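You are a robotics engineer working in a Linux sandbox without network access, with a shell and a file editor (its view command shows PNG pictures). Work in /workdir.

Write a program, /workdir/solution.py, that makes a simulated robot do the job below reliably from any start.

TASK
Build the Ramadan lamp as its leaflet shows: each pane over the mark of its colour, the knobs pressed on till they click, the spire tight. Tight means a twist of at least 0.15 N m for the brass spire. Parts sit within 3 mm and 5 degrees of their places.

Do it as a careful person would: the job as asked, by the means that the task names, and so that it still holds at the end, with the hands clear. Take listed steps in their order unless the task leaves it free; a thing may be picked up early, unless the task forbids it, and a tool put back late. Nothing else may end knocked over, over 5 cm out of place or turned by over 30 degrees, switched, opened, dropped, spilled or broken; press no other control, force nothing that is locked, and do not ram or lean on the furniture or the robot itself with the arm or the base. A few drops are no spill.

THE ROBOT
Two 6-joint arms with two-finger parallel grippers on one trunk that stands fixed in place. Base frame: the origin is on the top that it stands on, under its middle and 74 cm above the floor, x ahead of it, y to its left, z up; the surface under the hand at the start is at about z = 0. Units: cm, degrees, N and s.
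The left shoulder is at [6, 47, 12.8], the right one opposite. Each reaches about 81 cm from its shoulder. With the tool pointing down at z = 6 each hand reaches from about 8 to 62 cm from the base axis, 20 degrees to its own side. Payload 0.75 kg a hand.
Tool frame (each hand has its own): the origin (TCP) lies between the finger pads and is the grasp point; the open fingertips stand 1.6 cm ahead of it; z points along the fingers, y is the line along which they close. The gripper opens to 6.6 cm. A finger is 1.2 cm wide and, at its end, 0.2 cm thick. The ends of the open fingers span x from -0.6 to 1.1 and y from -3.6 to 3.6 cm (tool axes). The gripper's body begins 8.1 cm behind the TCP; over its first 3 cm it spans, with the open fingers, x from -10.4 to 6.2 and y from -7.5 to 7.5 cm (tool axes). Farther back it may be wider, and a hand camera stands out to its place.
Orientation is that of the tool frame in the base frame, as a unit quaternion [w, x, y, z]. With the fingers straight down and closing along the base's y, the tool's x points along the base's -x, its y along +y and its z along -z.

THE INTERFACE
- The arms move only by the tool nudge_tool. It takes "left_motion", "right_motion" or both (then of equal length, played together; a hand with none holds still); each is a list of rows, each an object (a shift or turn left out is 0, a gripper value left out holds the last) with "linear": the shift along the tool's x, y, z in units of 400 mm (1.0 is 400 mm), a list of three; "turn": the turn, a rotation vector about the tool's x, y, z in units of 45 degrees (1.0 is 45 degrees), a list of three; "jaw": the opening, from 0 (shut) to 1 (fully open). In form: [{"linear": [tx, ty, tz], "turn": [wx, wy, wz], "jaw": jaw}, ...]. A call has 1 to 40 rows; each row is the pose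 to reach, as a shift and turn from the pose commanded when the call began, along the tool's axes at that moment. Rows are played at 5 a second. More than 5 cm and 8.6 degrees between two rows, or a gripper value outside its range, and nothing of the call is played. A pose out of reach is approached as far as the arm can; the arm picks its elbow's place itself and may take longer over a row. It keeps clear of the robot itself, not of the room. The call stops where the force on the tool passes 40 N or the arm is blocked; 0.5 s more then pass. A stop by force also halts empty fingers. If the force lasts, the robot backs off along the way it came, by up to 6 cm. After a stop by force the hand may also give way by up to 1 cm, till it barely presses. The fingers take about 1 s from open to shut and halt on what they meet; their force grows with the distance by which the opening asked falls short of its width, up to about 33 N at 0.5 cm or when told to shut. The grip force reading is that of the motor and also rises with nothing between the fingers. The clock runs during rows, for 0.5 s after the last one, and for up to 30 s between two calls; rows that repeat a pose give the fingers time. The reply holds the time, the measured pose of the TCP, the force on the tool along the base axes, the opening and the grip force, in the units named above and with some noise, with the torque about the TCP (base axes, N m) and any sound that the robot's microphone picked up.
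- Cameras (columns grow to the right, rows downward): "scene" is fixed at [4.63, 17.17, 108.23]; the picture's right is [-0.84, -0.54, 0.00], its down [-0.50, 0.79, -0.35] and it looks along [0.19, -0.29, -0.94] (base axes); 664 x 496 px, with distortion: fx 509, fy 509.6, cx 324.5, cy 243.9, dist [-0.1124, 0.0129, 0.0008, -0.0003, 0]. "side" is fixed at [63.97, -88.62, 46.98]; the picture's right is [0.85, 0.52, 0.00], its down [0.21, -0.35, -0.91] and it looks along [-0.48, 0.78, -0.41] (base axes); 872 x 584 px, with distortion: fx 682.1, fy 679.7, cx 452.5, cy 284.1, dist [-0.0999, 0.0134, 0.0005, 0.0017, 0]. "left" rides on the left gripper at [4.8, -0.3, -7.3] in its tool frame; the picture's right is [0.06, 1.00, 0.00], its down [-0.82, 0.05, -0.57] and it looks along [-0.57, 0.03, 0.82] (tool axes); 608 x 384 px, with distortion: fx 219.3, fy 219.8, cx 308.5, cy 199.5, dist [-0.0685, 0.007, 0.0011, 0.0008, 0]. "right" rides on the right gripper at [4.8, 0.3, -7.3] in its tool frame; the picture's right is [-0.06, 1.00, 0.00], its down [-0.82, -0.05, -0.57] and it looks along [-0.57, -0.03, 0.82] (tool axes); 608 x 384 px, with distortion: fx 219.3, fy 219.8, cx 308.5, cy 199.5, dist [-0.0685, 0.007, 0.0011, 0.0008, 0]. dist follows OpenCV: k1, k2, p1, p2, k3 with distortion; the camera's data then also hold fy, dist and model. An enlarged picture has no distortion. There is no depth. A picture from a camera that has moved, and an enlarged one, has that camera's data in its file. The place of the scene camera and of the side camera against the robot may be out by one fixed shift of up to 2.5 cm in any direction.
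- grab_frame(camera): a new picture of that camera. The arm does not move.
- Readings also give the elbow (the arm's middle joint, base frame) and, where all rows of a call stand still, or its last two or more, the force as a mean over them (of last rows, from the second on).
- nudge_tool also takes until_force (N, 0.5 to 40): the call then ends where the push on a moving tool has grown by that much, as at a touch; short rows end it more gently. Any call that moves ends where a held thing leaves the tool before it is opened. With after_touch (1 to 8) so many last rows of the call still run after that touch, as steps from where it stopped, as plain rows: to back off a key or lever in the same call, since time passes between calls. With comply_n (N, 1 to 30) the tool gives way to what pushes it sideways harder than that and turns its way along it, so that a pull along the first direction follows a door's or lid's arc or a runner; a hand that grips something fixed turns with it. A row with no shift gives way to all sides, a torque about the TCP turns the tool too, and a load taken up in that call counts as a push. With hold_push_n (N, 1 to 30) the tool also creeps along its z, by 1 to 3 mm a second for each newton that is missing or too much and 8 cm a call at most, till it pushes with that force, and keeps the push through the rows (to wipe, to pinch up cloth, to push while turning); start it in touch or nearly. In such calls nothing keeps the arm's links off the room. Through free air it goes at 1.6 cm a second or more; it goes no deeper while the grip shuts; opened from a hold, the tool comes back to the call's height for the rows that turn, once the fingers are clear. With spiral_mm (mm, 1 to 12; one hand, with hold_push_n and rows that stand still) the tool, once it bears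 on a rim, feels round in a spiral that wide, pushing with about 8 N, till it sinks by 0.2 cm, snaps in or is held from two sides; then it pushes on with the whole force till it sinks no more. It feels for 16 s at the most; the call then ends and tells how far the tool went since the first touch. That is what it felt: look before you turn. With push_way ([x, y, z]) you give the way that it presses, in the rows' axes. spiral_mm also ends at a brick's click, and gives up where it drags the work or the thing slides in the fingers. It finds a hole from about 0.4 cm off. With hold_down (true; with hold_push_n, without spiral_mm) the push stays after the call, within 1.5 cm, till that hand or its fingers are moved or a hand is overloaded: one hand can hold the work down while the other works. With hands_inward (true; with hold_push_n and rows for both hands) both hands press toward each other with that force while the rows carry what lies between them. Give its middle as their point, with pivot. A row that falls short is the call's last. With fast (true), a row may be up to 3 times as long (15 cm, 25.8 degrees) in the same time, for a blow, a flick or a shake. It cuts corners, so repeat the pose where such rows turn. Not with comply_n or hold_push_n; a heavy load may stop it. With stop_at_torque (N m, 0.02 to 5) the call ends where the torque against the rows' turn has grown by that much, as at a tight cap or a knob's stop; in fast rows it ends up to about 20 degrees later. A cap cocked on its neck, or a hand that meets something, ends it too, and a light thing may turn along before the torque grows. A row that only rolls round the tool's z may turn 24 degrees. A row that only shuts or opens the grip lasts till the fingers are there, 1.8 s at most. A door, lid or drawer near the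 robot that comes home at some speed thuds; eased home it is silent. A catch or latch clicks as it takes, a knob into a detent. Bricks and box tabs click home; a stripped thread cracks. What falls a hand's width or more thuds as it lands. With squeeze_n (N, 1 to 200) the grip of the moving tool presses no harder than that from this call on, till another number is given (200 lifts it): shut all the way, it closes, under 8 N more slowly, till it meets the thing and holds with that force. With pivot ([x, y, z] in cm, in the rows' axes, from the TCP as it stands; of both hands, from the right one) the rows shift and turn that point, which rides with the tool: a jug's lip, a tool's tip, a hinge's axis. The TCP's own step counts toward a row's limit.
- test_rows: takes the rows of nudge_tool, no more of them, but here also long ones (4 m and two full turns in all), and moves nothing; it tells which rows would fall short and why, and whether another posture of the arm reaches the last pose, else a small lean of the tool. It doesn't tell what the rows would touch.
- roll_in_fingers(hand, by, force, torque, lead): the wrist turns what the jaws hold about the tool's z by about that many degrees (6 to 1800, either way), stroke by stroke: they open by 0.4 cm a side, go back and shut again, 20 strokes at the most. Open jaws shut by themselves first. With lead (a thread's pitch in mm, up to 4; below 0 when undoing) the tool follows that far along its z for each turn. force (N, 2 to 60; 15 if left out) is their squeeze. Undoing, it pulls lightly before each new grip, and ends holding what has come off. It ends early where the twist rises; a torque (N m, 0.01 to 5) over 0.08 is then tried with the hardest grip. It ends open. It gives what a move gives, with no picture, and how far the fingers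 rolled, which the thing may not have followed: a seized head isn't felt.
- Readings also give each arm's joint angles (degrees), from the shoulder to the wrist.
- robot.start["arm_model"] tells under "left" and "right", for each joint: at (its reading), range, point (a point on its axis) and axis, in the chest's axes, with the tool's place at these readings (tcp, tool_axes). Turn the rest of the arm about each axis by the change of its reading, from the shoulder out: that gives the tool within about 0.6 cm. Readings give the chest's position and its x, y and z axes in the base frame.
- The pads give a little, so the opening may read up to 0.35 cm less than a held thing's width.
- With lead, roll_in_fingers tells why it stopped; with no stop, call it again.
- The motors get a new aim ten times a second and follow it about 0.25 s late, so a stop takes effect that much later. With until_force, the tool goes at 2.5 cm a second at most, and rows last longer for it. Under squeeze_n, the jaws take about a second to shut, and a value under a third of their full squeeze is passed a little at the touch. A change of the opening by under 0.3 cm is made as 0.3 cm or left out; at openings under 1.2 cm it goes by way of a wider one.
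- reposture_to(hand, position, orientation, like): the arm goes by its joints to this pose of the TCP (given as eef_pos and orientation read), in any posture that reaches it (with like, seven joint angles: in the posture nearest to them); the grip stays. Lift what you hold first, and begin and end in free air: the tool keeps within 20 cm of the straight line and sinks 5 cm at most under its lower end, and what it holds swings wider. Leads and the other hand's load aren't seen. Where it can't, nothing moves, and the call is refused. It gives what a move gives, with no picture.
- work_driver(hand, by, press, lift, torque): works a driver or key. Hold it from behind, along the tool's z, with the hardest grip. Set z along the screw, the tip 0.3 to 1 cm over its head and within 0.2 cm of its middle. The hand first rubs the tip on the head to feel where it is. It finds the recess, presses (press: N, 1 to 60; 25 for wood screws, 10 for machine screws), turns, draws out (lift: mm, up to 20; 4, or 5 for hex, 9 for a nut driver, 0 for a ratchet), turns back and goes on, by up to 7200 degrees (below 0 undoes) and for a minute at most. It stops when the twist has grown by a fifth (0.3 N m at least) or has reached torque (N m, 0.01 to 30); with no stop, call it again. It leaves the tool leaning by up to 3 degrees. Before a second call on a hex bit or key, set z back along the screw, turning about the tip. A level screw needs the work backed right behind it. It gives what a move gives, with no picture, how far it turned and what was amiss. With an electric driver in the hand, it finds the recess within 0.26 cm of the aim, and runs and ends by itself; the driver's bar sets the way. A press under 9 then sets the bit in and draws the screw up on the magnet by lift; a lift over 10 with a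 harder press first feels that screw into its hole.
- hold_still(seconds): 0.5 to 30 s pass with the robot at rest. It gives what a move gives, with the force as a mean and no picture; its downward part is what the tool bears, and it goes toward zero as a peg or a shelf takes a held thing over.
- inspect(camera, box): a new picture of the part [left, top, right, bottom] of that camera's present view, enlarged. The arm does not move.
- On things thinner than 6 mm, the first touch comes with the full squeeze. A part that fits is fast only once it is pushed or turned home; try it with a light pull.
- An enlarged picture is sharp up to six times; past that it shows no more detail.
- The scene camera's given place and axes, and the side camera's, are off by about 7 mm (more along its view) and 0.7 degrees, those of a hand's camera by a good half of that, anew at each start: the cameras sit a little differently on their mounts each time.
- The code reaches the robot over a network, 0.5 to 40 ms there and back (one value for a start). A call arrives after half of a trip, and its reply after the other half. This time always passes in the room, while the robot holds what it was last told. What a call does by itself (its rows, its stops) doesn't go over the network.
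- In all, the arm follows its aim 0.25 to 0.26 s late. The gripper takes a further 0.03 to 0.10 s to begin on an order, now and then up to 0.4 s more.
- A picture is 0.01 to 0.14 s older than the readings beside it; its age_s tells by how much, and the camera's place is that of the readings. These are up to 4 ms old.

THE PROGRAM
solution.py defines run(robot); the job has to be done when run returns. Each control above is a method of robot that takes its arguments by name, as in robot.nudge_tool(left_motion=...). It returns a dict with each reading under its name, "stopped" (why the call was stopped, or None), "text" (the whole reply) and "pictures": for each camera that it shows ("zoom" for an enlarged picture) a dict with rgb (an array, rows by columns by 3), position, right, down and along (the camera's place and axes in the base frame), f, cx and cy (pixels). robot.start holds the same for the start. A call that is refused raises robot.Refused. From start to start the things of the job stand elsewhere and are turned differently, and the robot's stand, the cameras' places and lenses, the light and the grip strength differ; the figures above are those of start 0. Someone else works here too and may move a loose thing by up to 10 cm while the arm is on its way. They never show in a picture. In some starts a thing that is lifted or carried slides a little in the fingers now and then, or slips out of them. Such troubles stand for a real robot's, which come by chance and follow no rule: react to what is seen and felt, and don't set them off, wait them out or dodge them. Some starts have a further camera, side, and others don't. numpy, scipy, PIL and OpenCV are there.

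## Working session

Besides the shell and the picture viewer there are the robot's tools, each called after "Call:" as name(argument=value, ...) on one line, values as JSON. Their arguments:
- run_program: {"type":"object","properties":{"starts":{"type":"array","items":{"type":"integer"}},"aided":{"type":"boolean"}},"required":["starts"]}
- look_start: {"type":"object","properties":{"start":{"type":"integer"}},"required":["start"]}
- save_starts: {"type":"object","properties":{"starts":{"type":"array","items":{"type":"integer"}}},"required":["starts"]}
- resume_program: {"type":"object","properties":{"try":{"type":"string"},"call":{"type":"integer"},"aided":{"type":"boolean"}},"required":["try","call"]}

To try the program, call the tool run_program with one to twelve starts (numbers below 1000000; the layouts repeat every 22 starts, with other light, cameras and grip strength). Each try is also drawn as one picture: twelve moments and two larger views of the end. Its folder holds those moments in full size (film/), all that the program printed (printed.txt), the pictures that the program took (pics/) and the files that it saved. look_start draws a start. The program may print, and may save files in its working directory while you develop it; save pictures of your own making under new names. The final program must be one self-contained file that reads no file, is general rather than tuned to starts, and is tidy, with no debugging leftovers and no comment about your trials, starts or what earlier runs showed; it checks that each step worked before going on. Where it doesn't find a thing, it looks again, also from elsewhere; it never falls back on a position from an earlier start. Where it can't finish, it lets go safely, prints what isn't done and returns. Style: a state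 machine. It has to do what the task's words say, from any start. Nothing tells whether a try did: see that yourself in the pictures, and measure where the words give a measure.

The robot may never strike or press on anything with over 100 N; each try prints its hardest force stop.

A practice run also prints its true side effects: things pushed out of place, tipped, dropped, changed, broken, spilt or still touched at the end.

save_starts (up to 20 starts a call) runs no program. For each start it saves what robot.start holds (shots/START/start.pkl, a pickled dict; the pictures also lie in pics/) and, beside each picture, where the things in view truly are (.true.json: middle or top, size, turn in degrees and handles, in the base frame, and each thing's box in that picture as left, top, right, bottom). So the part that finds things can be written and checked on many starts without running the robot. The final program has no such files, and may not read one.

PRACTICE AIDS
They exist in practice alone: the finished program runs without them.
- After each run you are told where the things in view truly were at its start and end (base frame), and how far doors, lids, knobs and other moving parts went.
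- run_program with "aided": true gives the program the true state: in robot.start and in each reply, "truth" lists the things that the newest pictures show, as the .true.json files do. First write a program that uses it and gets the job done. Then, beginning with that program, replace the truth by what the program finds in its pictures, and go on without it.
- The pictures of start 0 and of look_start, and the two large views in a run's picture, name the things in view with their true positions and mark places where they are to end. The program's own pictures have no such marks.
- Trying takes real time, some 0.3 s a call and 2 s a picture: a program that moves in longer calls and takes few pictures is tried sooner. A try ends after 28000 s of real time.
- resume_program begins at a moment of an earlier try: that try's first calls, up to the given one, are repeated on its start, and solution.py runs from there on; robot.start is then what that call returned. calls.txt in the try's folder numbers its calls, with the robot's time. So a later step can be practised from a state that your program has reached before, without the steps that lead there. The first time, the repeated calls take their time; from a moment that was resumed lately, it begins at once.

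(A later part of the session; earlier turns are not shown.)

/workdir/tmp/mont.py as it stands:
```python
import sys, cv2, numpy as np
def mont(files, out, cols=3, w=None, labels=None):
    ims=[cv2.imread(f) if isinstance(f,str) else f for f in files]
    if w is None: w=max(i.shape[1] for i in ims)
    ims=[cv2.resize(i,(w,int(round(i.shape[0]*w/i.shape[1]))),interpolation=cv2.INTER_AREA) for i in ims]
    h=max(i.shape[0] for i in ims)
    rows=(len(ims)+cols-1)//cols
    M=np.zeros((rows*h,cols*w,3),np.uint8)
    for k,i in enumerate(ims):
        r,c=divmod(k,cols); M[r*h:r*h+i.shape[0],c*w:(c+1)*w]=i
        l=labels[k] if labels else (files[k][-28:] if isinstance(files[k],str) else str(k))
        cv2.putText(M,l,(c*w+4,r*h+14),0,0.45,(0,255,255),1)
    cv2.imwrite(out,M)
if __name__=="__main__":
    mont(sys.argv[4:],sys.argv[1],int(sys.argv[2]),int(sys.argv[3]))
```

Call:
run_program(starts=[122,123,124,125,127,129,180,214], aided=false)

```text
start 122: the program ran to its end; ended at 2576 s after 2409 calls; force stops 0; side effects: none; picture: runs/053_start122/film.png
truly, at the start (base frame, cm): six-sided frame middle [29.7, 12.1, 7.3], turned -97.0 degrees; battery candle middle [12.2, 19.7, 4.3], turned 13.0 degrees; red pane middle [34.9, 46.7, 5.7], turned -2.0 degrees; green pane middle [34.4, 34.1, 5.7], turned -2.0 degrees; red pane middle [34.7, 42.5, 5.7], turned -2.0 degrees; green pane middle [34.2, 29.9, 5.7], turned -2.0 degrees; red pane middle [34.5, 38.3, 5.7], turned -2.0 degrees; green pane middle [34.0, 25.7, 5.7], turned -2.0 degrees; six-sided collar middle [37.3, -12.8, 1.7], turned -92.0 degrees; brass dome middle [33.0, -36.6, 5.9], turned 175.0 degrees; large blue bead middle [23.0, 46.0, 1.1], turned -139.0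 degrees; small white bead middle [13.4, 8.6, 0.8], turned -39.0 degrees; corner knob middle [42.5, 5.9, 0.6], turned -180.0 degrees; corner knob middle [7.0, -23.0, 0.6], turned -105.0 degrees; corner knob middle [25.4, -4.1, 0.6], turned -82.0 degrees; corner knob middle [27.0, -16.1, 0.6], turned -132.0 degrees
truly, at the end (base frame, cm): six-sided frame middle [20.3, 6.9, 7.3], turned -113.0 degrees; battery candle middle [20.3, 6.9, 7.9], turned 43.0 degrees; red pane middle [20.9, 1.3, 8.1], turned 7.0 degrees; green pane middle [15.8, 3.5, 8.1], turned -54.0 degrees; red pane middle [15.1, 9.1, 8.1], turned -113.0 degrees; green pane middle [25.4, 4.7, 8.1], turned -114.0 degrees; red pane middle [24.7, 10.3, 8.1], turned -53.0 degrees; green pane middle [19.7, 12.5, 8.1], turned 7.0 degrees; six-sided collar middle [20.2, 7.0, 13.2], turned 7.0 degrees; brass dome middle [20.2, 7.0, 18.9], turned -115.0 degrees; large blue bead middle [20.2, 7.0, 21.3], turned 149.0 degrees; small white bead middle [20.2, 7.0, 23.2], turned -55.0 degrees; corner knob middle [16.4, 12.1, 14.9], turned 78.0 degrees; corner knob middle [22.8, 12.9, 14.9], turned -37.0 degrees; corner knob middle [17.7, 1.0, 14.9], turned -50.0 degrees; corner knob middle [26.7, 7.7, 14.9], turned -66.0 degrees
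Setback at 1321 s: the knob is not where it was.
Setback at 1454 s: the knob is not home.
Setback at 1628 s: the knob is not home.
The spire is tightened with 0.33 N m.
The lamp is built.

start 123: the program ran to its end; ended at 2266 s after 2083 calls; force stops 0; side effects: none; picture: runs/053_start123/film.png
truly, at the start (base frame, cm): six-sided frame middle [33.2, 13.4, 7.3], turned -6.0 degrees; battery candle middle [14.3, 0.4, 4.3], turned -82.0 degrees; red pane middle [36.8, 49.0, 5.7], turned -4.0 degrees; green pane middle [35.9, 36.4, 5.7], turned -4.0 degrees; red pane middle [36.5, 44.8, 5.7], turned -4.0 degrees; green pane middle [35.6, 32.2, 5.7], turned -4.0 degrees; red pane middle [36.2, 40.6, 5.7], turned -4.0 degrees; green pane middle [35.3, 28.0, 5.7], turned -4.0 degrees; six-sided collar middle [42.2, -9.5, 1.7], turned -87.0 degrees; brass dome middle [44.1, -37.0, 5.9], turned -115.0 degrees; large blue bead middle [44.4, 56.8, 1.1], turned 135.0 degrees; small white bead middle [19.7, 55.0, 0.8], turned 28.0 degrees; corner knob middle [10.1, -31.3, 0.6], turned 128.0 degrees; corner knob middle [14.9, -19.4, 0.6], turned 158.0 degrees; corner knob middle [30.6, -5.9, 0.6], turned 158.0 degrees; corner knob middle [32.5, -24.5, 0.6], turned -24.0 degrees
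truly, at the end (base frame, cm): six-sided frame middle [19.4, 6.8, 7.3], turned -26.0 degrees; battery candle middle [19.4, 6.7, 7.9], turned 15.0 degrees; red pane middle [16.3, 11.5, 8.1], turned -146.0 degrees; green pane middle [13.8, 6.3, 8.1], turned -86.0 degrees; red pane middle [25.0, 7.2, 8.1], turned -86.0 degrees; green pane middle [21.9, 11.8, 8.1], turned -26.0 degrees; red pane middle [17.0, 1.8, 8.1], turned -26.0 degrees; green pane middle [22.6, 2.2, 8.1], turned -146.0 degrees; six-sided collar middle [19.4, 6.8, 13.2], turned 34.0 degrees; brass dome middle [19.4, 6.8, 18.9], turned -27.0 degrees; large blue bead middle [19.5, 6.8, 21.3], turned 68.0 degrees; small white bead middle [19.4, 6.8, 23.2], turned -65.0 degrees; corner knob middle [14.1, 3.1, 14.9], turned 12.0 degrees; corner knob middle [13.6, 9.6, 14.9], turned -95.0 degrees; corner knob middle [19.9, 0.3, 14.9], turned -93.0 degrees; corner knob middle [24.7, 10.4, 14.9], turned -31.0 degrees
Setback at 340 s: the frame is not where it was.
The spire is tightened with 0.35 N m.
The lamp is built.

start 124: the program ran to its end; ended at 2534 s after 2287 calls; force stops 0; side effects: none; picture: runs/053_start124/film.png
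truly, at the start (base frame, cm): six-sided frame middle [33.9, -10.5, 7.3], turned -99.0 degrees; battery candle middle [20.5, 26.7, 4.3], turned -96.0 degrees; red pane middle [36.4, 25.2, 5.7], turned -3.0 degrees; green pane middle [35.8, 12.6, 5.7], turned -3.0 degrees; red pane middle [36.2, 21.0, 5.7], turned -3.0 degrees; green pane middle [35.6, 8.4, 5.7], turned -3.0 degrees; red pane middle [36.0, 16.8, 5.7], turned -3.0 degrees; green pane middle [35.4, 4.2, 5.7], turned -3.0 degrees; six-sided collar middle [43.1, -31.2, 1.7], turned -93.0 degrees; brass dome middle [44.6, -50.2, 5.9], turned 176.0 degrees; large blue bead middle [47.0, 8.0, 1.1], turned 134.0 degrees; small white bead middle [26.1, 5.2, 0.8], turned 46.0 degrees; corner knob middle [49.3, -9.2, 0.6], turned -124.0 degrees; corner knob middle [49.0, 0.1, 0.6], turned 147.0 degrees; corner knob middle [14.0, -16.3, 0.6], turned -16.0 degrees; corner knob middle [20.0, -10.7, 0.6], turned 97.0 degrees
truly, at the end (base frame, cm): six-sided frame middle [17.2, 5.6, 7.3], turned -97.0 degrees; battery candle middle [17.2, 5.6, 7.9], turned -106.0 degrees; red pane middle [19.4, 0.4, 8.1], turned -157.0 degrees; green pane middle [13.9, 1.2, 8.1], turned -37.0 degrees; red pane middle [20.6, 10.0, 8.1], turned -37.0 degrees; green pane middle [22.8, 5.0, 8.1], turned -97.0 degrees; red pane middle [11.7, 6.2, 8.1], turned -97.0 degrees; green pane middle [15.1, 10.7, 8.1], turned -157.0 degrees; six-sided collar middle [17.2, 5.6, 13.2], turned 23.0 degrees; brass dome middle [17.2, 5.6, 18.9], turned -99.0 degrees; large blue bead middle [17.3, 5.6, 21.3], turned 102.0 degrees; small white bead middle [17.3, 5.6, 23.2], turned 96.0 degrees; corner knob middle [16.5, -0.8, 14.9], turned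 11.0 degrees; corner knob middle [11.3, 3.1, 14.9], turned -18.0 degrees; corner knob middle [12.1, 9.5, 14.9], turned 173.0 degrees; corner knob middle [23.2, 8.1, 14.9], turned -37.0 degrees
Setback at 2106 s: the fingers have not got the white bead.
Setback at 2113 s: the white bead is not where it was.
The spire is tightened with 0.48 N m.
The lamp is built.

start 125: the program ran to its end; ended at 2309 s after 2104 calls; force stops 0; side effects: none; picture: runs/053_start125/film.png
truly, at the start (base frame, cm): six-sided frame middle [21.2, 4.9, 7.3], turned -163.0 degrees; battery candle middle [36.5, -0.2, 4.3], turned 114.0 degrees; red pane middle [45.8, 33.9, 5.7], turned -14.0 degrees; green pane middle [42.7, 21.7, 5.7], turned -14.0 degrees; red pane middle [44.7, 29.9, 5.7], turned -14.0 degrees; green pane middle [41.7, 17.6, 5.7], turned -14.0 degrees; red pane middle [43.7, 25.8, 5.7], turned -14.0 degrees; green pane middle [40.7, 13.6, 5.7], turned -14.0 degrees; six-sided collar middle [41.1, -16.3, 1.7], turned -88.0 degrees; brass dome middle [47.6, -35.5, 5.9], turned 175.0 degrees; large blue bead middle [22.3, 37.4, 1.1], turned -67.0 degrees; small white bead middle [27.6, 19.4, 0.8], turned 25.0 degrees; corner knob middle [50.8, 6.0, 0.6], turned -67.0 degrees; corner knob middle [16.8, -37.0, 0.6], turned 87.0 degrees; corner knob middle [22.4, -40.0, 0.6], turned 165.0 degrees; corner knob middle [29.9, -21.6, 0.6], turned -93.0 degrees
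truly, at the end (base frame, cm): six-sided frame middle [21.2, 6.6, 7.3], turned -163.0 degrees; battery candle middle [21.2, 6.6, 7.9], turned 92.0 degrees; red pane middle [17.4, 2.6, 8.1], turned -43.0 degrees; green pane middle [15.7, 7.9, 8.1], turned -103.0 degrees; red pane middle [26.7, 5.4, 8.1], turned -102.0 degrees; green pane middle [22.9, 1.3, 8.1], turned 17.0 degrees; red pane middle [19.5, 12.0, 8.1], turned 17.0 degrees; green pane middle [25.0, 10.7, 8.1], turned -42.0 degrees; six-sided collar middle [21.2, 6.6, 13.2], turned -103.0 degrees; brass dome middle [21.2, 6.6, 18.9], turned -105.0 degrees; large blue bead middle [21.2, 6.7, 21.3], turned -111.0 degrees; small white bead middle [21.1, 6.6, 23.2], turned 21.0 degrees; corner knob middle [15.0, 4.7, 14.9], turned -13.0 degrees; corner knob middle [22.7, 12.9, 14.9], turned 50.0 degrees; corner knob middle [25.9, 2.2, 14.9], turned -26.0 degrees; corner knob middle [16.5, 11.0, 14.9], turned -117.0 degrees
Setback at 1728 s: the knob is not home.
The spire is tightened with 0.37 N m.
The lamp is built.

start 127: the program ran to its end; ended at 2265 s after 2052 calls; force stops 0; side effects: none; picture: runs/053_start127/film.png
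truly, at the start (base frame, cm): six-sided frame middle [31.2, 11.9, 7.3], turned -77.0 degrees; battery candle middle [44.6, 14.4, 4.3], turned -13.0 degrees; red pane middle [34.3, 46.8, 5.7], turned 8.0 degrees; green pane middle [36.2, 34.3, 5.7], turned 8.0 degrees; red pane middle [34.9, 42.6, 5.7], turned 8.0 degrees; green pane middle [36.8, 30.2, 5.7], turned 8.0 degrees; red pane middle [35.6, 38.5, 5.7], turned 8.0 degrees; green pane middle [37.4, 26.0, 5.7], turned 8.0 degrees; six-sided collar middle [39.3, -9.5, 1.7], turned -107.0 degrees; brass dome middle [42.9, -31.2, 5.9], turned -94.0 degrees; large blue bead middle [45.5, 30.2, 1.1], turned -39.0 degrees; small white bead middle [46.5, 35.2, 0.8], turned -101.0 degrees; corner knob middle [26.5, -25.6, 1.9], turned -158.0 degrees; corner knob middle [23.7, -37.1, 0.6], turned -151.0 degrees; corner knob middle [10.4, -19.0, 0.6], turned 47.0 degrees; corner knob middle [47.1, 6.0, 0.6], turned -143.0 degrees
truly, at the end (base frame, cm): six-sided frame middle [28.1, 9.0, 7.3], turned -75.0 degrees; battery candle middle [28.2, 9.0, 7.9], turned -35.0 degrees; red pane middle [32.1, 5.1, 8.1], turned 45.0 degrees; green pane middle [33.5, 10.4, 8.1], turned -75.0 degrees; red pane middle [22.7, 7.5, 8.1], turned -74.0 degrees; green pane middle [26.6, 3.6, 8.1], turned -15.0 degrees; red pane middle [29.6, 14.4, 8.1], turned -15.0 degrees; green pane middle [24.1, 12.9, 8.1], turned -135.0 degrees; six-sided collar middle [28.1, 9.0, 13.2], turned -75.0 degrees; brass dome middle [28.1, 9.0, 18.9], turned -76.0 degrees; large blue bead middle [28.0, 9.0, 21.3], turned -60.0 degrees; small white bead middle [28.0, 9.0, 23.2], turned -162.0 degrees; corner knob middle [23.5, 4.4, 14.9], turned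 -139.0 degrees; corner knob middle [32.7, 13.6, 14.9], turned -60.0 degrees; corner knob middle [34.3, 7.3, 14.9], turned -54.0 degrees; corner knob middle [21.8, 10.7, 14.9], turned -146.0 degrees
Setback at 1458 s: the knob does not go in.
The spire is tightened with 0.34 N m.
The lamp is built.

start 129: the program ran to its end; ended at 2330 s after 2131 calls; force stops 0; side effects: none; picture: runs/053_start129/film.png
truly, at the start (base frame, cm): six-sided frame middle [20.5, 5.2, 7.3], turned -31.0 degrees; battery candle middle [35.9, 10.9, 4.3], turned -32.0 degrees; red pane middle [23.7, 43.5, 5.7], turned 7.0 degrees; green pane middle [25.2, 31.0, 5.7], turned 7.0 degrees; red pane middle [24.2, 39.4, 5.7], turned 7.0 degrees; green pane middle [25.7, 26.9, 5.7], turned 7.0 degrees; red pane middle [24.7, 35.2, 5.7], turned 7.0 degrees; green pane middle [26.2, 22.7, 5.7], turned 7.0 degrees; six-sided collar middle [31.5, -16.0, 1.7], turned -90.0 degrees; brass dome middle [38.6, -31.0, 5.9], turned 177.0 degrees; large blue bead middle [42.9, 25.2, 1.1], turned 56.0 degrees; small white bead middle [4.4, 19.5, 0.8], turned 76.0 degrees; corner knob middle [21.4, -9.4, 0.6], turned 136.0 degrees; corner knob middle [7.2, -31.4, 0.6], turned -112.0 degrees; corner knob middle [39.0, -1.6, 0.6], turned -65.0 degrees; corner knob middle [8.3, -10.4, 0.6], turned -152.0 degrees
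truly, at the end (base frame, cm): six-sided frame middle [20.5, 5.3, 7.3], turned -31.0 degrees; battery candle middle [20.6, 5.2, 7.9], turned -61.0 degrees; red pane middle [26.2, 5.1, 8.1], turned -91.0 degrees; green pane middle [15.0, 5.3, 8.1], turned -91.0 degrees; red pane middle [17.8, 10.1, 8.1], turned -151.0 degrees; green pane middle [23.3, 0.4, 8.1], turned 29.0 degrees; red pane middle [17.6, 0.5, 8.1], turned -31.0 degrees; green pane middle [23.5, 10.0, 8.1], turned -31.0 degrees; six-sided collar middle [20.5, 5.3, 13.2], turned -91.0 degrees; brass dome middle [20.5, 5.3, 18.9], turned -153.0 degrees; large blue bead middle [20.5, 5.2, 21.3], turned -5.0 degrees; small white bead middle [20.5, 5.3, 23.2], turned 98.0 degrees; corner knob middle [26.1, 2.0, 14.9], turned -28.0 degrees; corner knob middle [15.0, 8.6, 14.9], turned -72.0 degrees; corner knob middle [14.9, 2.1, 14.9], turned 4.0 degrees; corner knob middle [26.2, 8.4, 14.9], turned -76.0 degrees
Setback at 1302 s: the right arm was stopped: out of reach.
Setback at 1607 s: the right arm was stopped: out of reach.
The spire is tightened with 0.29 N m.
The lamp is built.

start 180: the program ran to its end; ended at 2598 s after 2323 calls; force stops 0; side effects: none; picture: runs/053_start180/film.png
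truly, at the start (base frame, cm): six-sided frame middle [16.7, -1.4, 7.3], turned 91.0 degrees; battery candle middle [36.0, 3.4, 4.3], turned -79.0 degrees; red pane middle [29.5, 39.3, 5.7], turned 0.0 degrees; green pane middle [29.4, 26.7, 5.7], turned 0.0 degrees; red pane middle [29.5, 35.1, 5.7], turned 0.0 degrees; green pane middle [29.4, 22.5, 5.7], turned 0.0 degrees; red pane middle [29.5, 30.9, 5.7], turned 0.0 degrees; green pane middle [29.4, 18.3, 5.7], turned 0.0 degrees; six-sided collar middle [36.5, -19.5, 1.7], turned -85.0 degrees; brass dome middle [30.8, -37.1, 5.9], turned -179.0 degrees; large blue bead middle [23.6, 10.9, 1.1], turned -1.0 degrees; small white bead middle [20.3, 48.5, 0.8], turned 144.0 degrees; corner knob middle [28.3, 5.7, 0.6], turned 29.0 degrees; corner knob middle [12.3, -31.7, 0.6], turned -119.0 degrees; corner knob middle [31.6, -2.1, 0.6], turned 93.0 degrees; corner knob middle [6.0, -9.0, 0.6], turned 154.0 degrees
truly, at the end (base frame, cm): six-sided frame middle [16.3, 7.4, 7.3], turned 106.0 degrees; battery candle middle [16.3, 7.4, 7.9], turned -91.0 degrees; red pane middle [21.7, 9.0, 8.1], turned -73.0 degrees; green pane middle [20.3, 3.6, 8.1], turned -134.0 degrees; red pane middle [14.9, 2.0, 8.1], turned -13.0 degrees; green pane middle [17.7, 12.8, 8.1], turned -14.0 degrees; red pane middle [12.2, 11.3, 8.1], turned -134.0 degrees; green pane middle [10.9, 5.8, 8.1], turned -74.0 degrees; six-sided collar middle [16.3, 7.4, 13.2], turned -134.0 degrees; brass dome middle [16.3, 7.4, 18.9], turned -136.0 degrees; large blue bead middle [16.3, 7.4, 21.3], turned -12.0 degrees; small white bead middle [16.3, 7.5, 23.2], turned -20.0 degrees; corner knob middle [14.5, 13.6, 14.9], turned 23.0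 degrees; corner knob middle [10.0, 9.0, 14.9], turned 156.0 degrees; corner knob middle [18.1, 1.2, 14.9], turned -73.0 degrees; corner knob middle [22.6, 5.9, 14.9], turned -29.0 degrees
Setback at 1138 s: the right arm was stopped: stopped in row 7 (right hand): the held thing left the tool.
Setback at 1392 s: the left arm was stopped: stopped in row 12 (left hand): the held thing left the tool.
Setback at 1613 s: the right arm was stopped: out of reach.
Setback at 1722 s: the left arm was stopped: stopped in row 1 (left hand): the held thing left the tool.
Setback at 1848 s: the right arm was stopped: out of reach.
The spire is tightened with 0.27 N m.
The lamp is built.

start 214: the program ran to its end; ended at 2553 s after 2438 calls; force stops 0; side effects: none; picture: runs/053_start214/film.png
truly, at the start (base frame, cm): six-sided frame middle [33.7, 5.0, 7.3], turned -12.0 degrees; battery candle middle [48.5, 9.0, 4.3], turned -151.0 degrees; red pane middle [44.1, 44.1, 5.7], turned 4.0 degrees; green pane middle [45.0, 31.5, 5.7], turned 4.0 degrees; red pane middle [44.4, 39.9, 5.7], turned 4.0 degrees; green pane middle [45.2, 27.3, 5.7], turned 4.0 degrees; red pane middle [44.7, 35.7, 5.7], turned 4.0 degrees; green pane middle [45.5, 23.1, 5.7], turned 4.0 degrees; six-sided collar middle [40.4, -16.4, 1.7], turned -92.0 degrees; brass dome middle [58.0, -31.4, 5.9], turned 123.0 degrees; large blue bead middle [16.1, 2.9, 1.1], turned 151.0 degrees; small white bead middle [27.9, 26.1, 0.8], turned -155.0 degrees; corner knob middle [10.2, -8.8, 0.6], turned 116.0 degrees; corner knob middle [29.3, -14.2, 0.6], turned -126.0 degrees; corner knob middle [45.7, -27.6, 0.6], turned 25.0 degrees; corner knob middle [28.8, -10.2, 0.6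], turned 29.0 degrees
truly, at the end (base frame, cm): six-sided frame middle [24.9, 7.6, 7.3], turned -24.0 degrees; battery candle middle [24.9, 7.5, 7.9], turned -160.0 degrees; red pane middle [22.6, 2.5, 8.1], turned -24.0 degrees; green pane middle [19.3, 6.9, 8.1], turned -83.0 degrees; red pane middle [30.4, 8.2, 8.1], turned -84.0 degrees; green pane middle [28.1, 3.1, 8.1], turned 36.0 degrees; red pane middle [21.6, 12.1, 8.1], turned -144.0 degrees; green pane middle [27.1, 12.7, 8.1], turned -24.0 degrees; six-sided collar middle [24.9, 7.6, 13.2], turned -144.0 degrees; brass dome middle [24.9, 7.6, 18.9], turned 154.0 degrees; large blue bead middle [24.8, 7.6, 21.3], turned 127.0 degrees; small white bead middle [24.8, 7.6, 23.2], turned -176.0 degrees; corner knob middle [30.8, 5.0, 14.9], turned -23.0 degrees; corner knob middle [30.1, 11.4, 14.9], turned -70.0 degrees; corner knob middle [24.2, 14.0, 14.9], turned -139.0 degrees; corner knob middle [19.0, 10.2, 14.9], turned 77.0 degrees
Setback at 441 s: the red pane is not to be made out in the fingers.
Setback at 934 s: the green pane does not go in.
Setback at 1483 s: the knob is not home.
The spire is tightened with 0.31 N m.
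The lamp is built.
```

```bash
cd /workdir/tmp && cat endp.py && python endp.py 053; for d in ../runs/053_*; do echo $d $(grep -ci click $d/log.txt 2>/dev/null) $(ls $d); done | head -3
```

```text
import sys,glob,os,cv2
from mont import mont
ims=[];labs=[]
for d in sorted(glob.glob('/workdir/runs/%s_start*'%sys.argv[1])):
    fs=sorted(glob.glob(d+'/pics/*_zoom.png'),key=lambda f:int(os.path.basename(f).split('_')[0]))
    for f in (fs[-2],fs[-1]): ims.append(f); labs.append(d.split('start')[1])
mont(ims,'m.png',4,390,labs)
../runs/053_start122 calls.txt film film.png pics printed.txt solution.py
../runs/053_start123 calls.txt film film.png pics printed.txt solution.py
../runs/053_start124 calls.txt film film.png pics printed.txt solution.py
```

View /workdir/tmp/m.png

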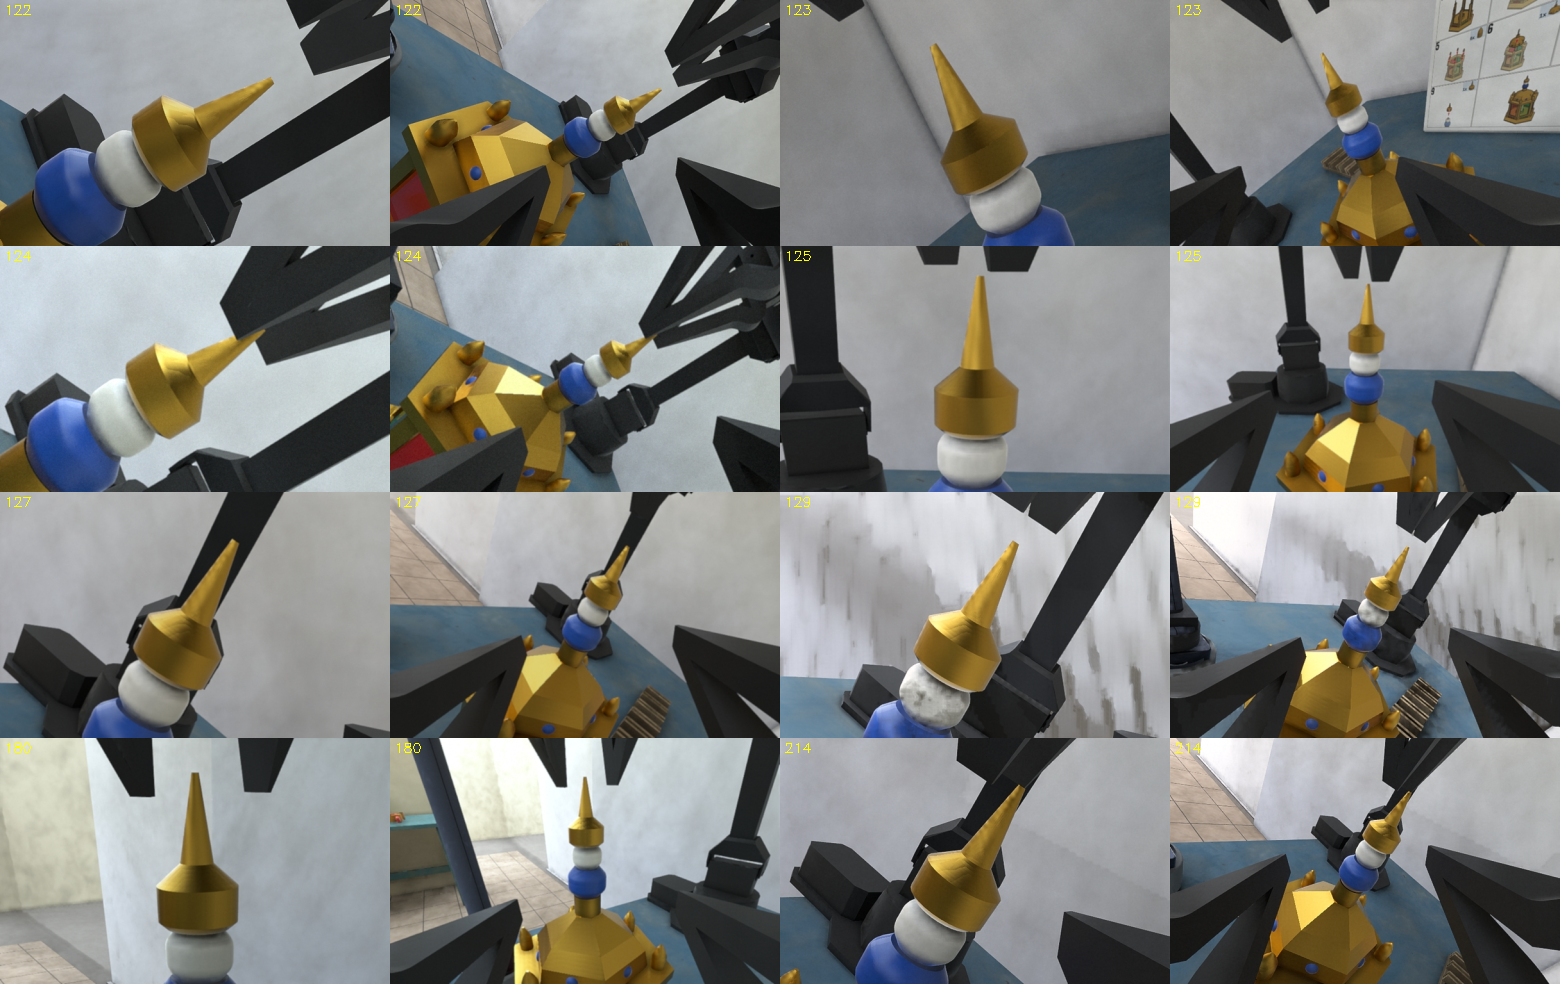

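```bash
cd /workdir/tmp && ls ../runs/053_start180/film; python - <<'E'
import cv2,glob,numpy as np
from mont import mont
ims=[];labs=[]
for d in sorted(glob.glob('/workdir/runs/053_*')):
    im=cv2.imread(d+'/film.png'); 
    fs=sorted(glob.glob(d+'/film/*'))
    ims.append(fs[-1]); labs.append(d.split('start')[1])
print(im.shape,fs)
mont(ims,'m.png',3,620,labs)
E
for s in 180 124 122; do echo == $s; cat ../runs/053_start$s/printed.txt; done; awk '$2>1105 && $2<1165' ../runs/053_start180/calls.txt | tr '\n' ';'
```

```text
00_0s.png
01_66s.png
02_127s.png
03_237s.png
04_403s.png
05_621s.png
06_895s.png
07_1107s.png
08_1363s.png
09_1767s.png
10_2179s.png
11_2598s.png
(1000, 1280, 3) ['/workdir/runs/053_start214/film/00_0s.png', '/workdir/runs/053_start214/film/01_65s.png', '/workdir/runs/053_start214/film/02_139s.png', '/workdir/runs/053_start214/film/03_223s.png', '/workdir/runs/053_start214/film/04_373s.png', '/workdir/runs/053_start214/film/05_572s.png', '/workdir/runs/053_start214/film/06_872s.png', '/workdir/runs/053_start214/film/07_1075s.png', '/workdir/runs/053_start214/film/08_1326s.png', '/workdir/runs/053_start214/film/09_1640s.png', '/workdir/runs/053_start214/film/10_2133s.png', '/workdir/runs/053_start214/film/11_2553s.png']
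== 180
Setback at 1138 s: the right arm was stopped: stopped in row 7 (right hand): the held thing left the tool.
Setback at 1392 s: the left arm was stopped: stopped in row 12 (left hand): the held thing left the tool.
Setback at 1613 s: the right arm was stopped: out of reach.
Setback at 1722 s: the left arm was stopped: stopped in row 1 (left hand): the held thing left the tool.
Setback at 1848 s: the right arm was stopped: out of reach.
The spire is tightened with 0.27 N m.
The lamp is built.
== 124
Setback at 2106 s: the fingers have not got the white bead.
Setback at 2113 s: the white bead is not where it was.
The spire is tightened with 0.48 N m.
The lamp is built.
== 122
Setback at 1321 s: the knob is not where it was.
Setback at 1454 s: the knob is not home.
Setback at 1628 s: the knob is not home.
The spire is tightened with 0.33 N m.
The lamp is built.
1029 1106.5 s nudge_tool;1030 1111.8 s nudge_tool;1031 1116.2 s nudge_tool;1032 1117.2 s hold_still;1033 1117.2 s inspect;1034 1119.1 s nudge_tool;1035 1122.1 s nudge_tool;1036 1123.2 s hold_still;1037 1123.2 s inspect;1038 1124.9 s nudge_tool;1039 1125.7 s nudge_tool;1040 1126.4 s nudge_tool;1041 1127.1 s nudge_tool;1042 1127.9 s nudge_tool;1043 1128.6 s nudge_tool;1044 1129.3 s nudge_tool;1045 1130.1 s nudge_tool;1046 1130.8 s nudge_tool;1047 1131.5 s nudge_tool;1048 1132.5 s nudge_tool;1049 1133.2 s nudge_tool;1050 1134.0 s nudge_tool;1051 1134.7 s nudge_tool;1052 1135.8 s nudge_tool;1053 1138.4 s nudge_tool;1054 1139.4 s nudge_tool;1055 1141.2 s nudge_tool;1056 1143.6 s nudge_tool;1057 1144.7 s hold_still;1058 1144.7 s inspect;1059 1151.0 s nudge_tool;1060 1152.1 s hold_still;1061 1152.1 s inspect;1062 1154.0 s nudge_tool;1063 1155.0 s hold_still;1064 1155.1 s inspect;1065 1157.0 s nudge_tool;1066 1158.0 s hold_still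;1067 1158.1 s inspect;1068 1160.0 s nudge_tool;1069 1161.0 s hold_still;1070 1161.0 s inspect;1071 1163.0 s nudge_tool;1072 1164.0 s hold_still;1073 1164.0 s inspect;
```

View /workdir/tmp/m.png

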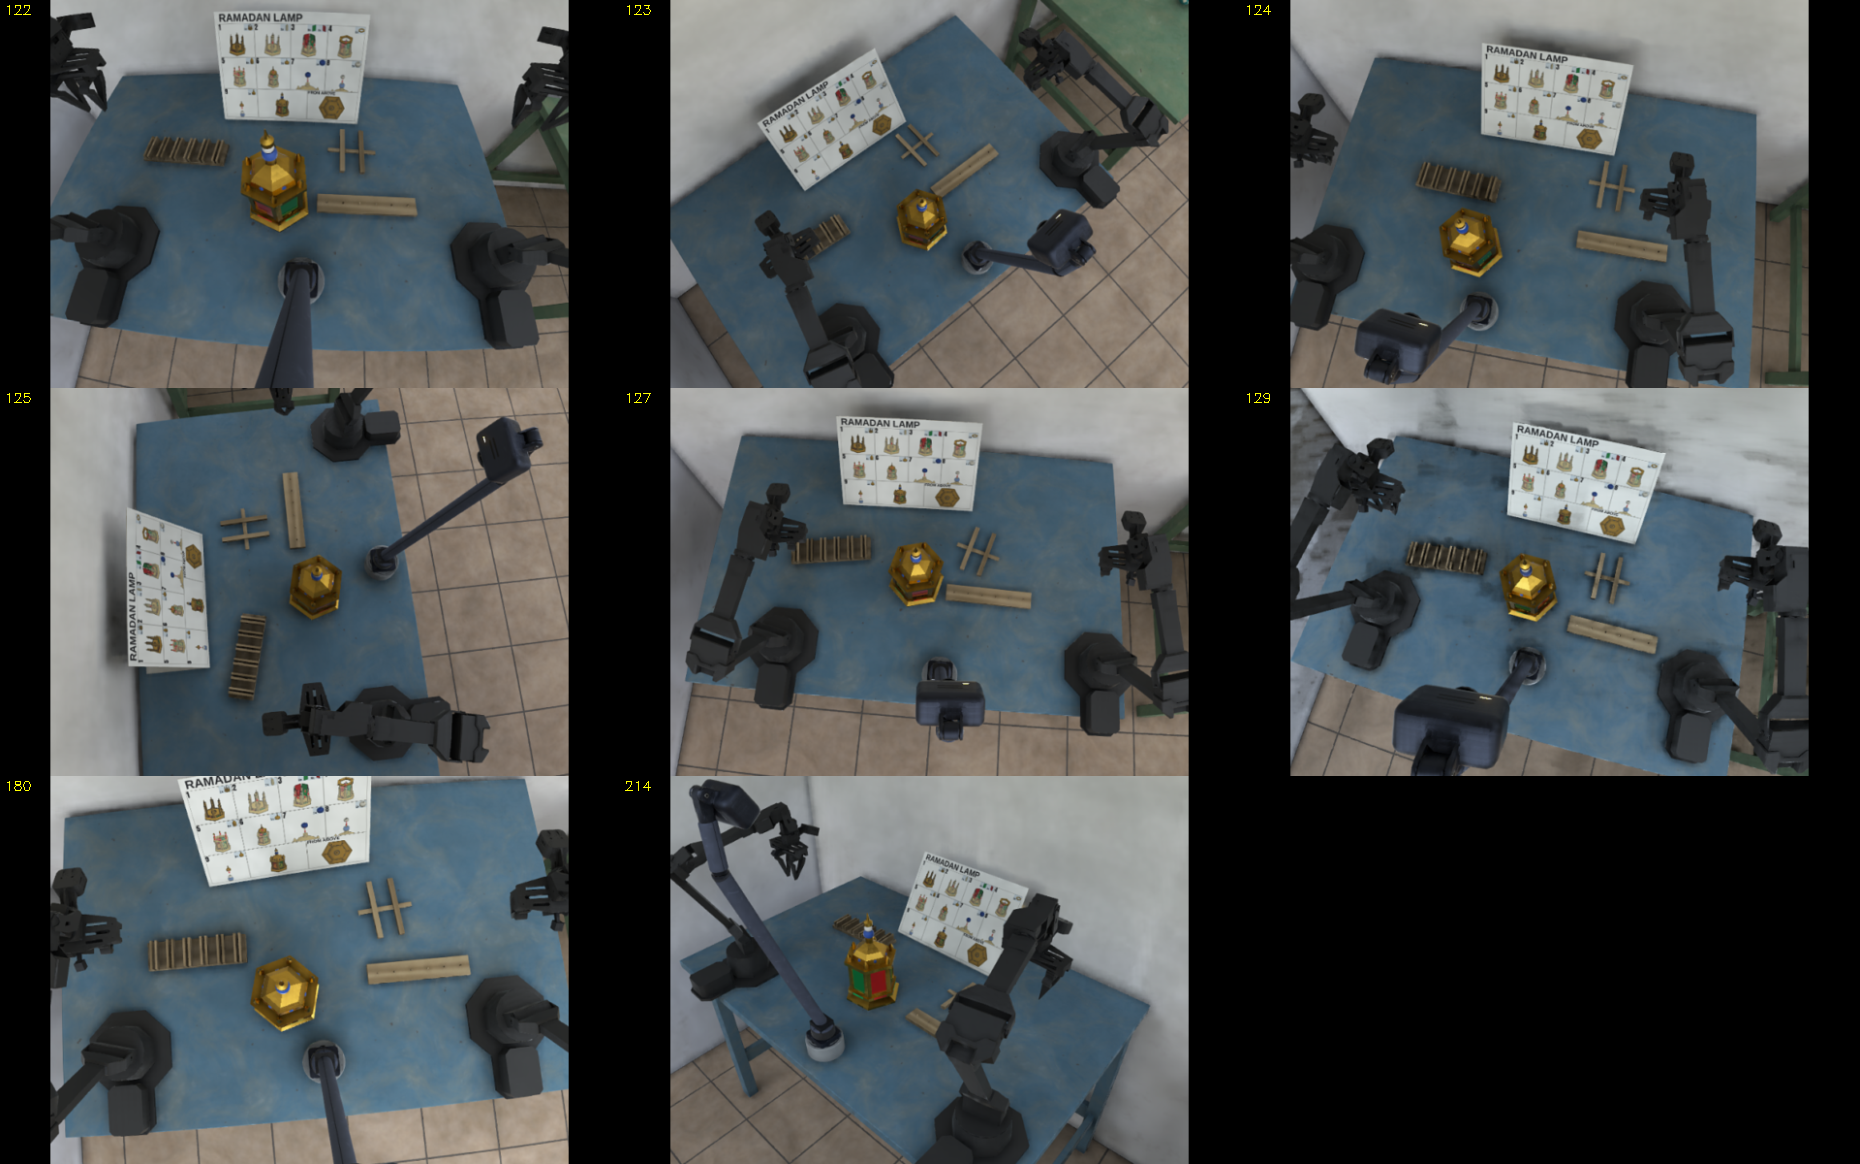

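```bash
cd /workdir/tmp && cat > around.py <<'E'
import sys,glob,os
from mont import mont
ims=[];labs=[]
for spec in sys.argv[1:]:
    run,t=spec.split(':'); t=float(t); d='/workdir/runs/'+run
    fs=sorted(glob.glob(d+'/pics/*_zoom.png'),key=lambda f:int(os.path.basename(f).split('_')[0]))
    ts=[float(l.split()[1]) for l in open(d+'/calls.txt') if 'inspect' in l]
    assert len(ts)==len(fs),(len(ts),len(fs))
    k=sum(x<t for x in ts)
    for i in range(k-2,k+3):
        if i<len(fs): ims.append(fs[i]); labs.append('%s %.0fs'%(run[9:],ts[i]))
mont(ims,'m.png',5,360,labs)
E
python around.py 053_start180:1138 053_start180:1392 053_start180:1722 053_start124:2106 053_start122:1321
```

```text
(no output)
```

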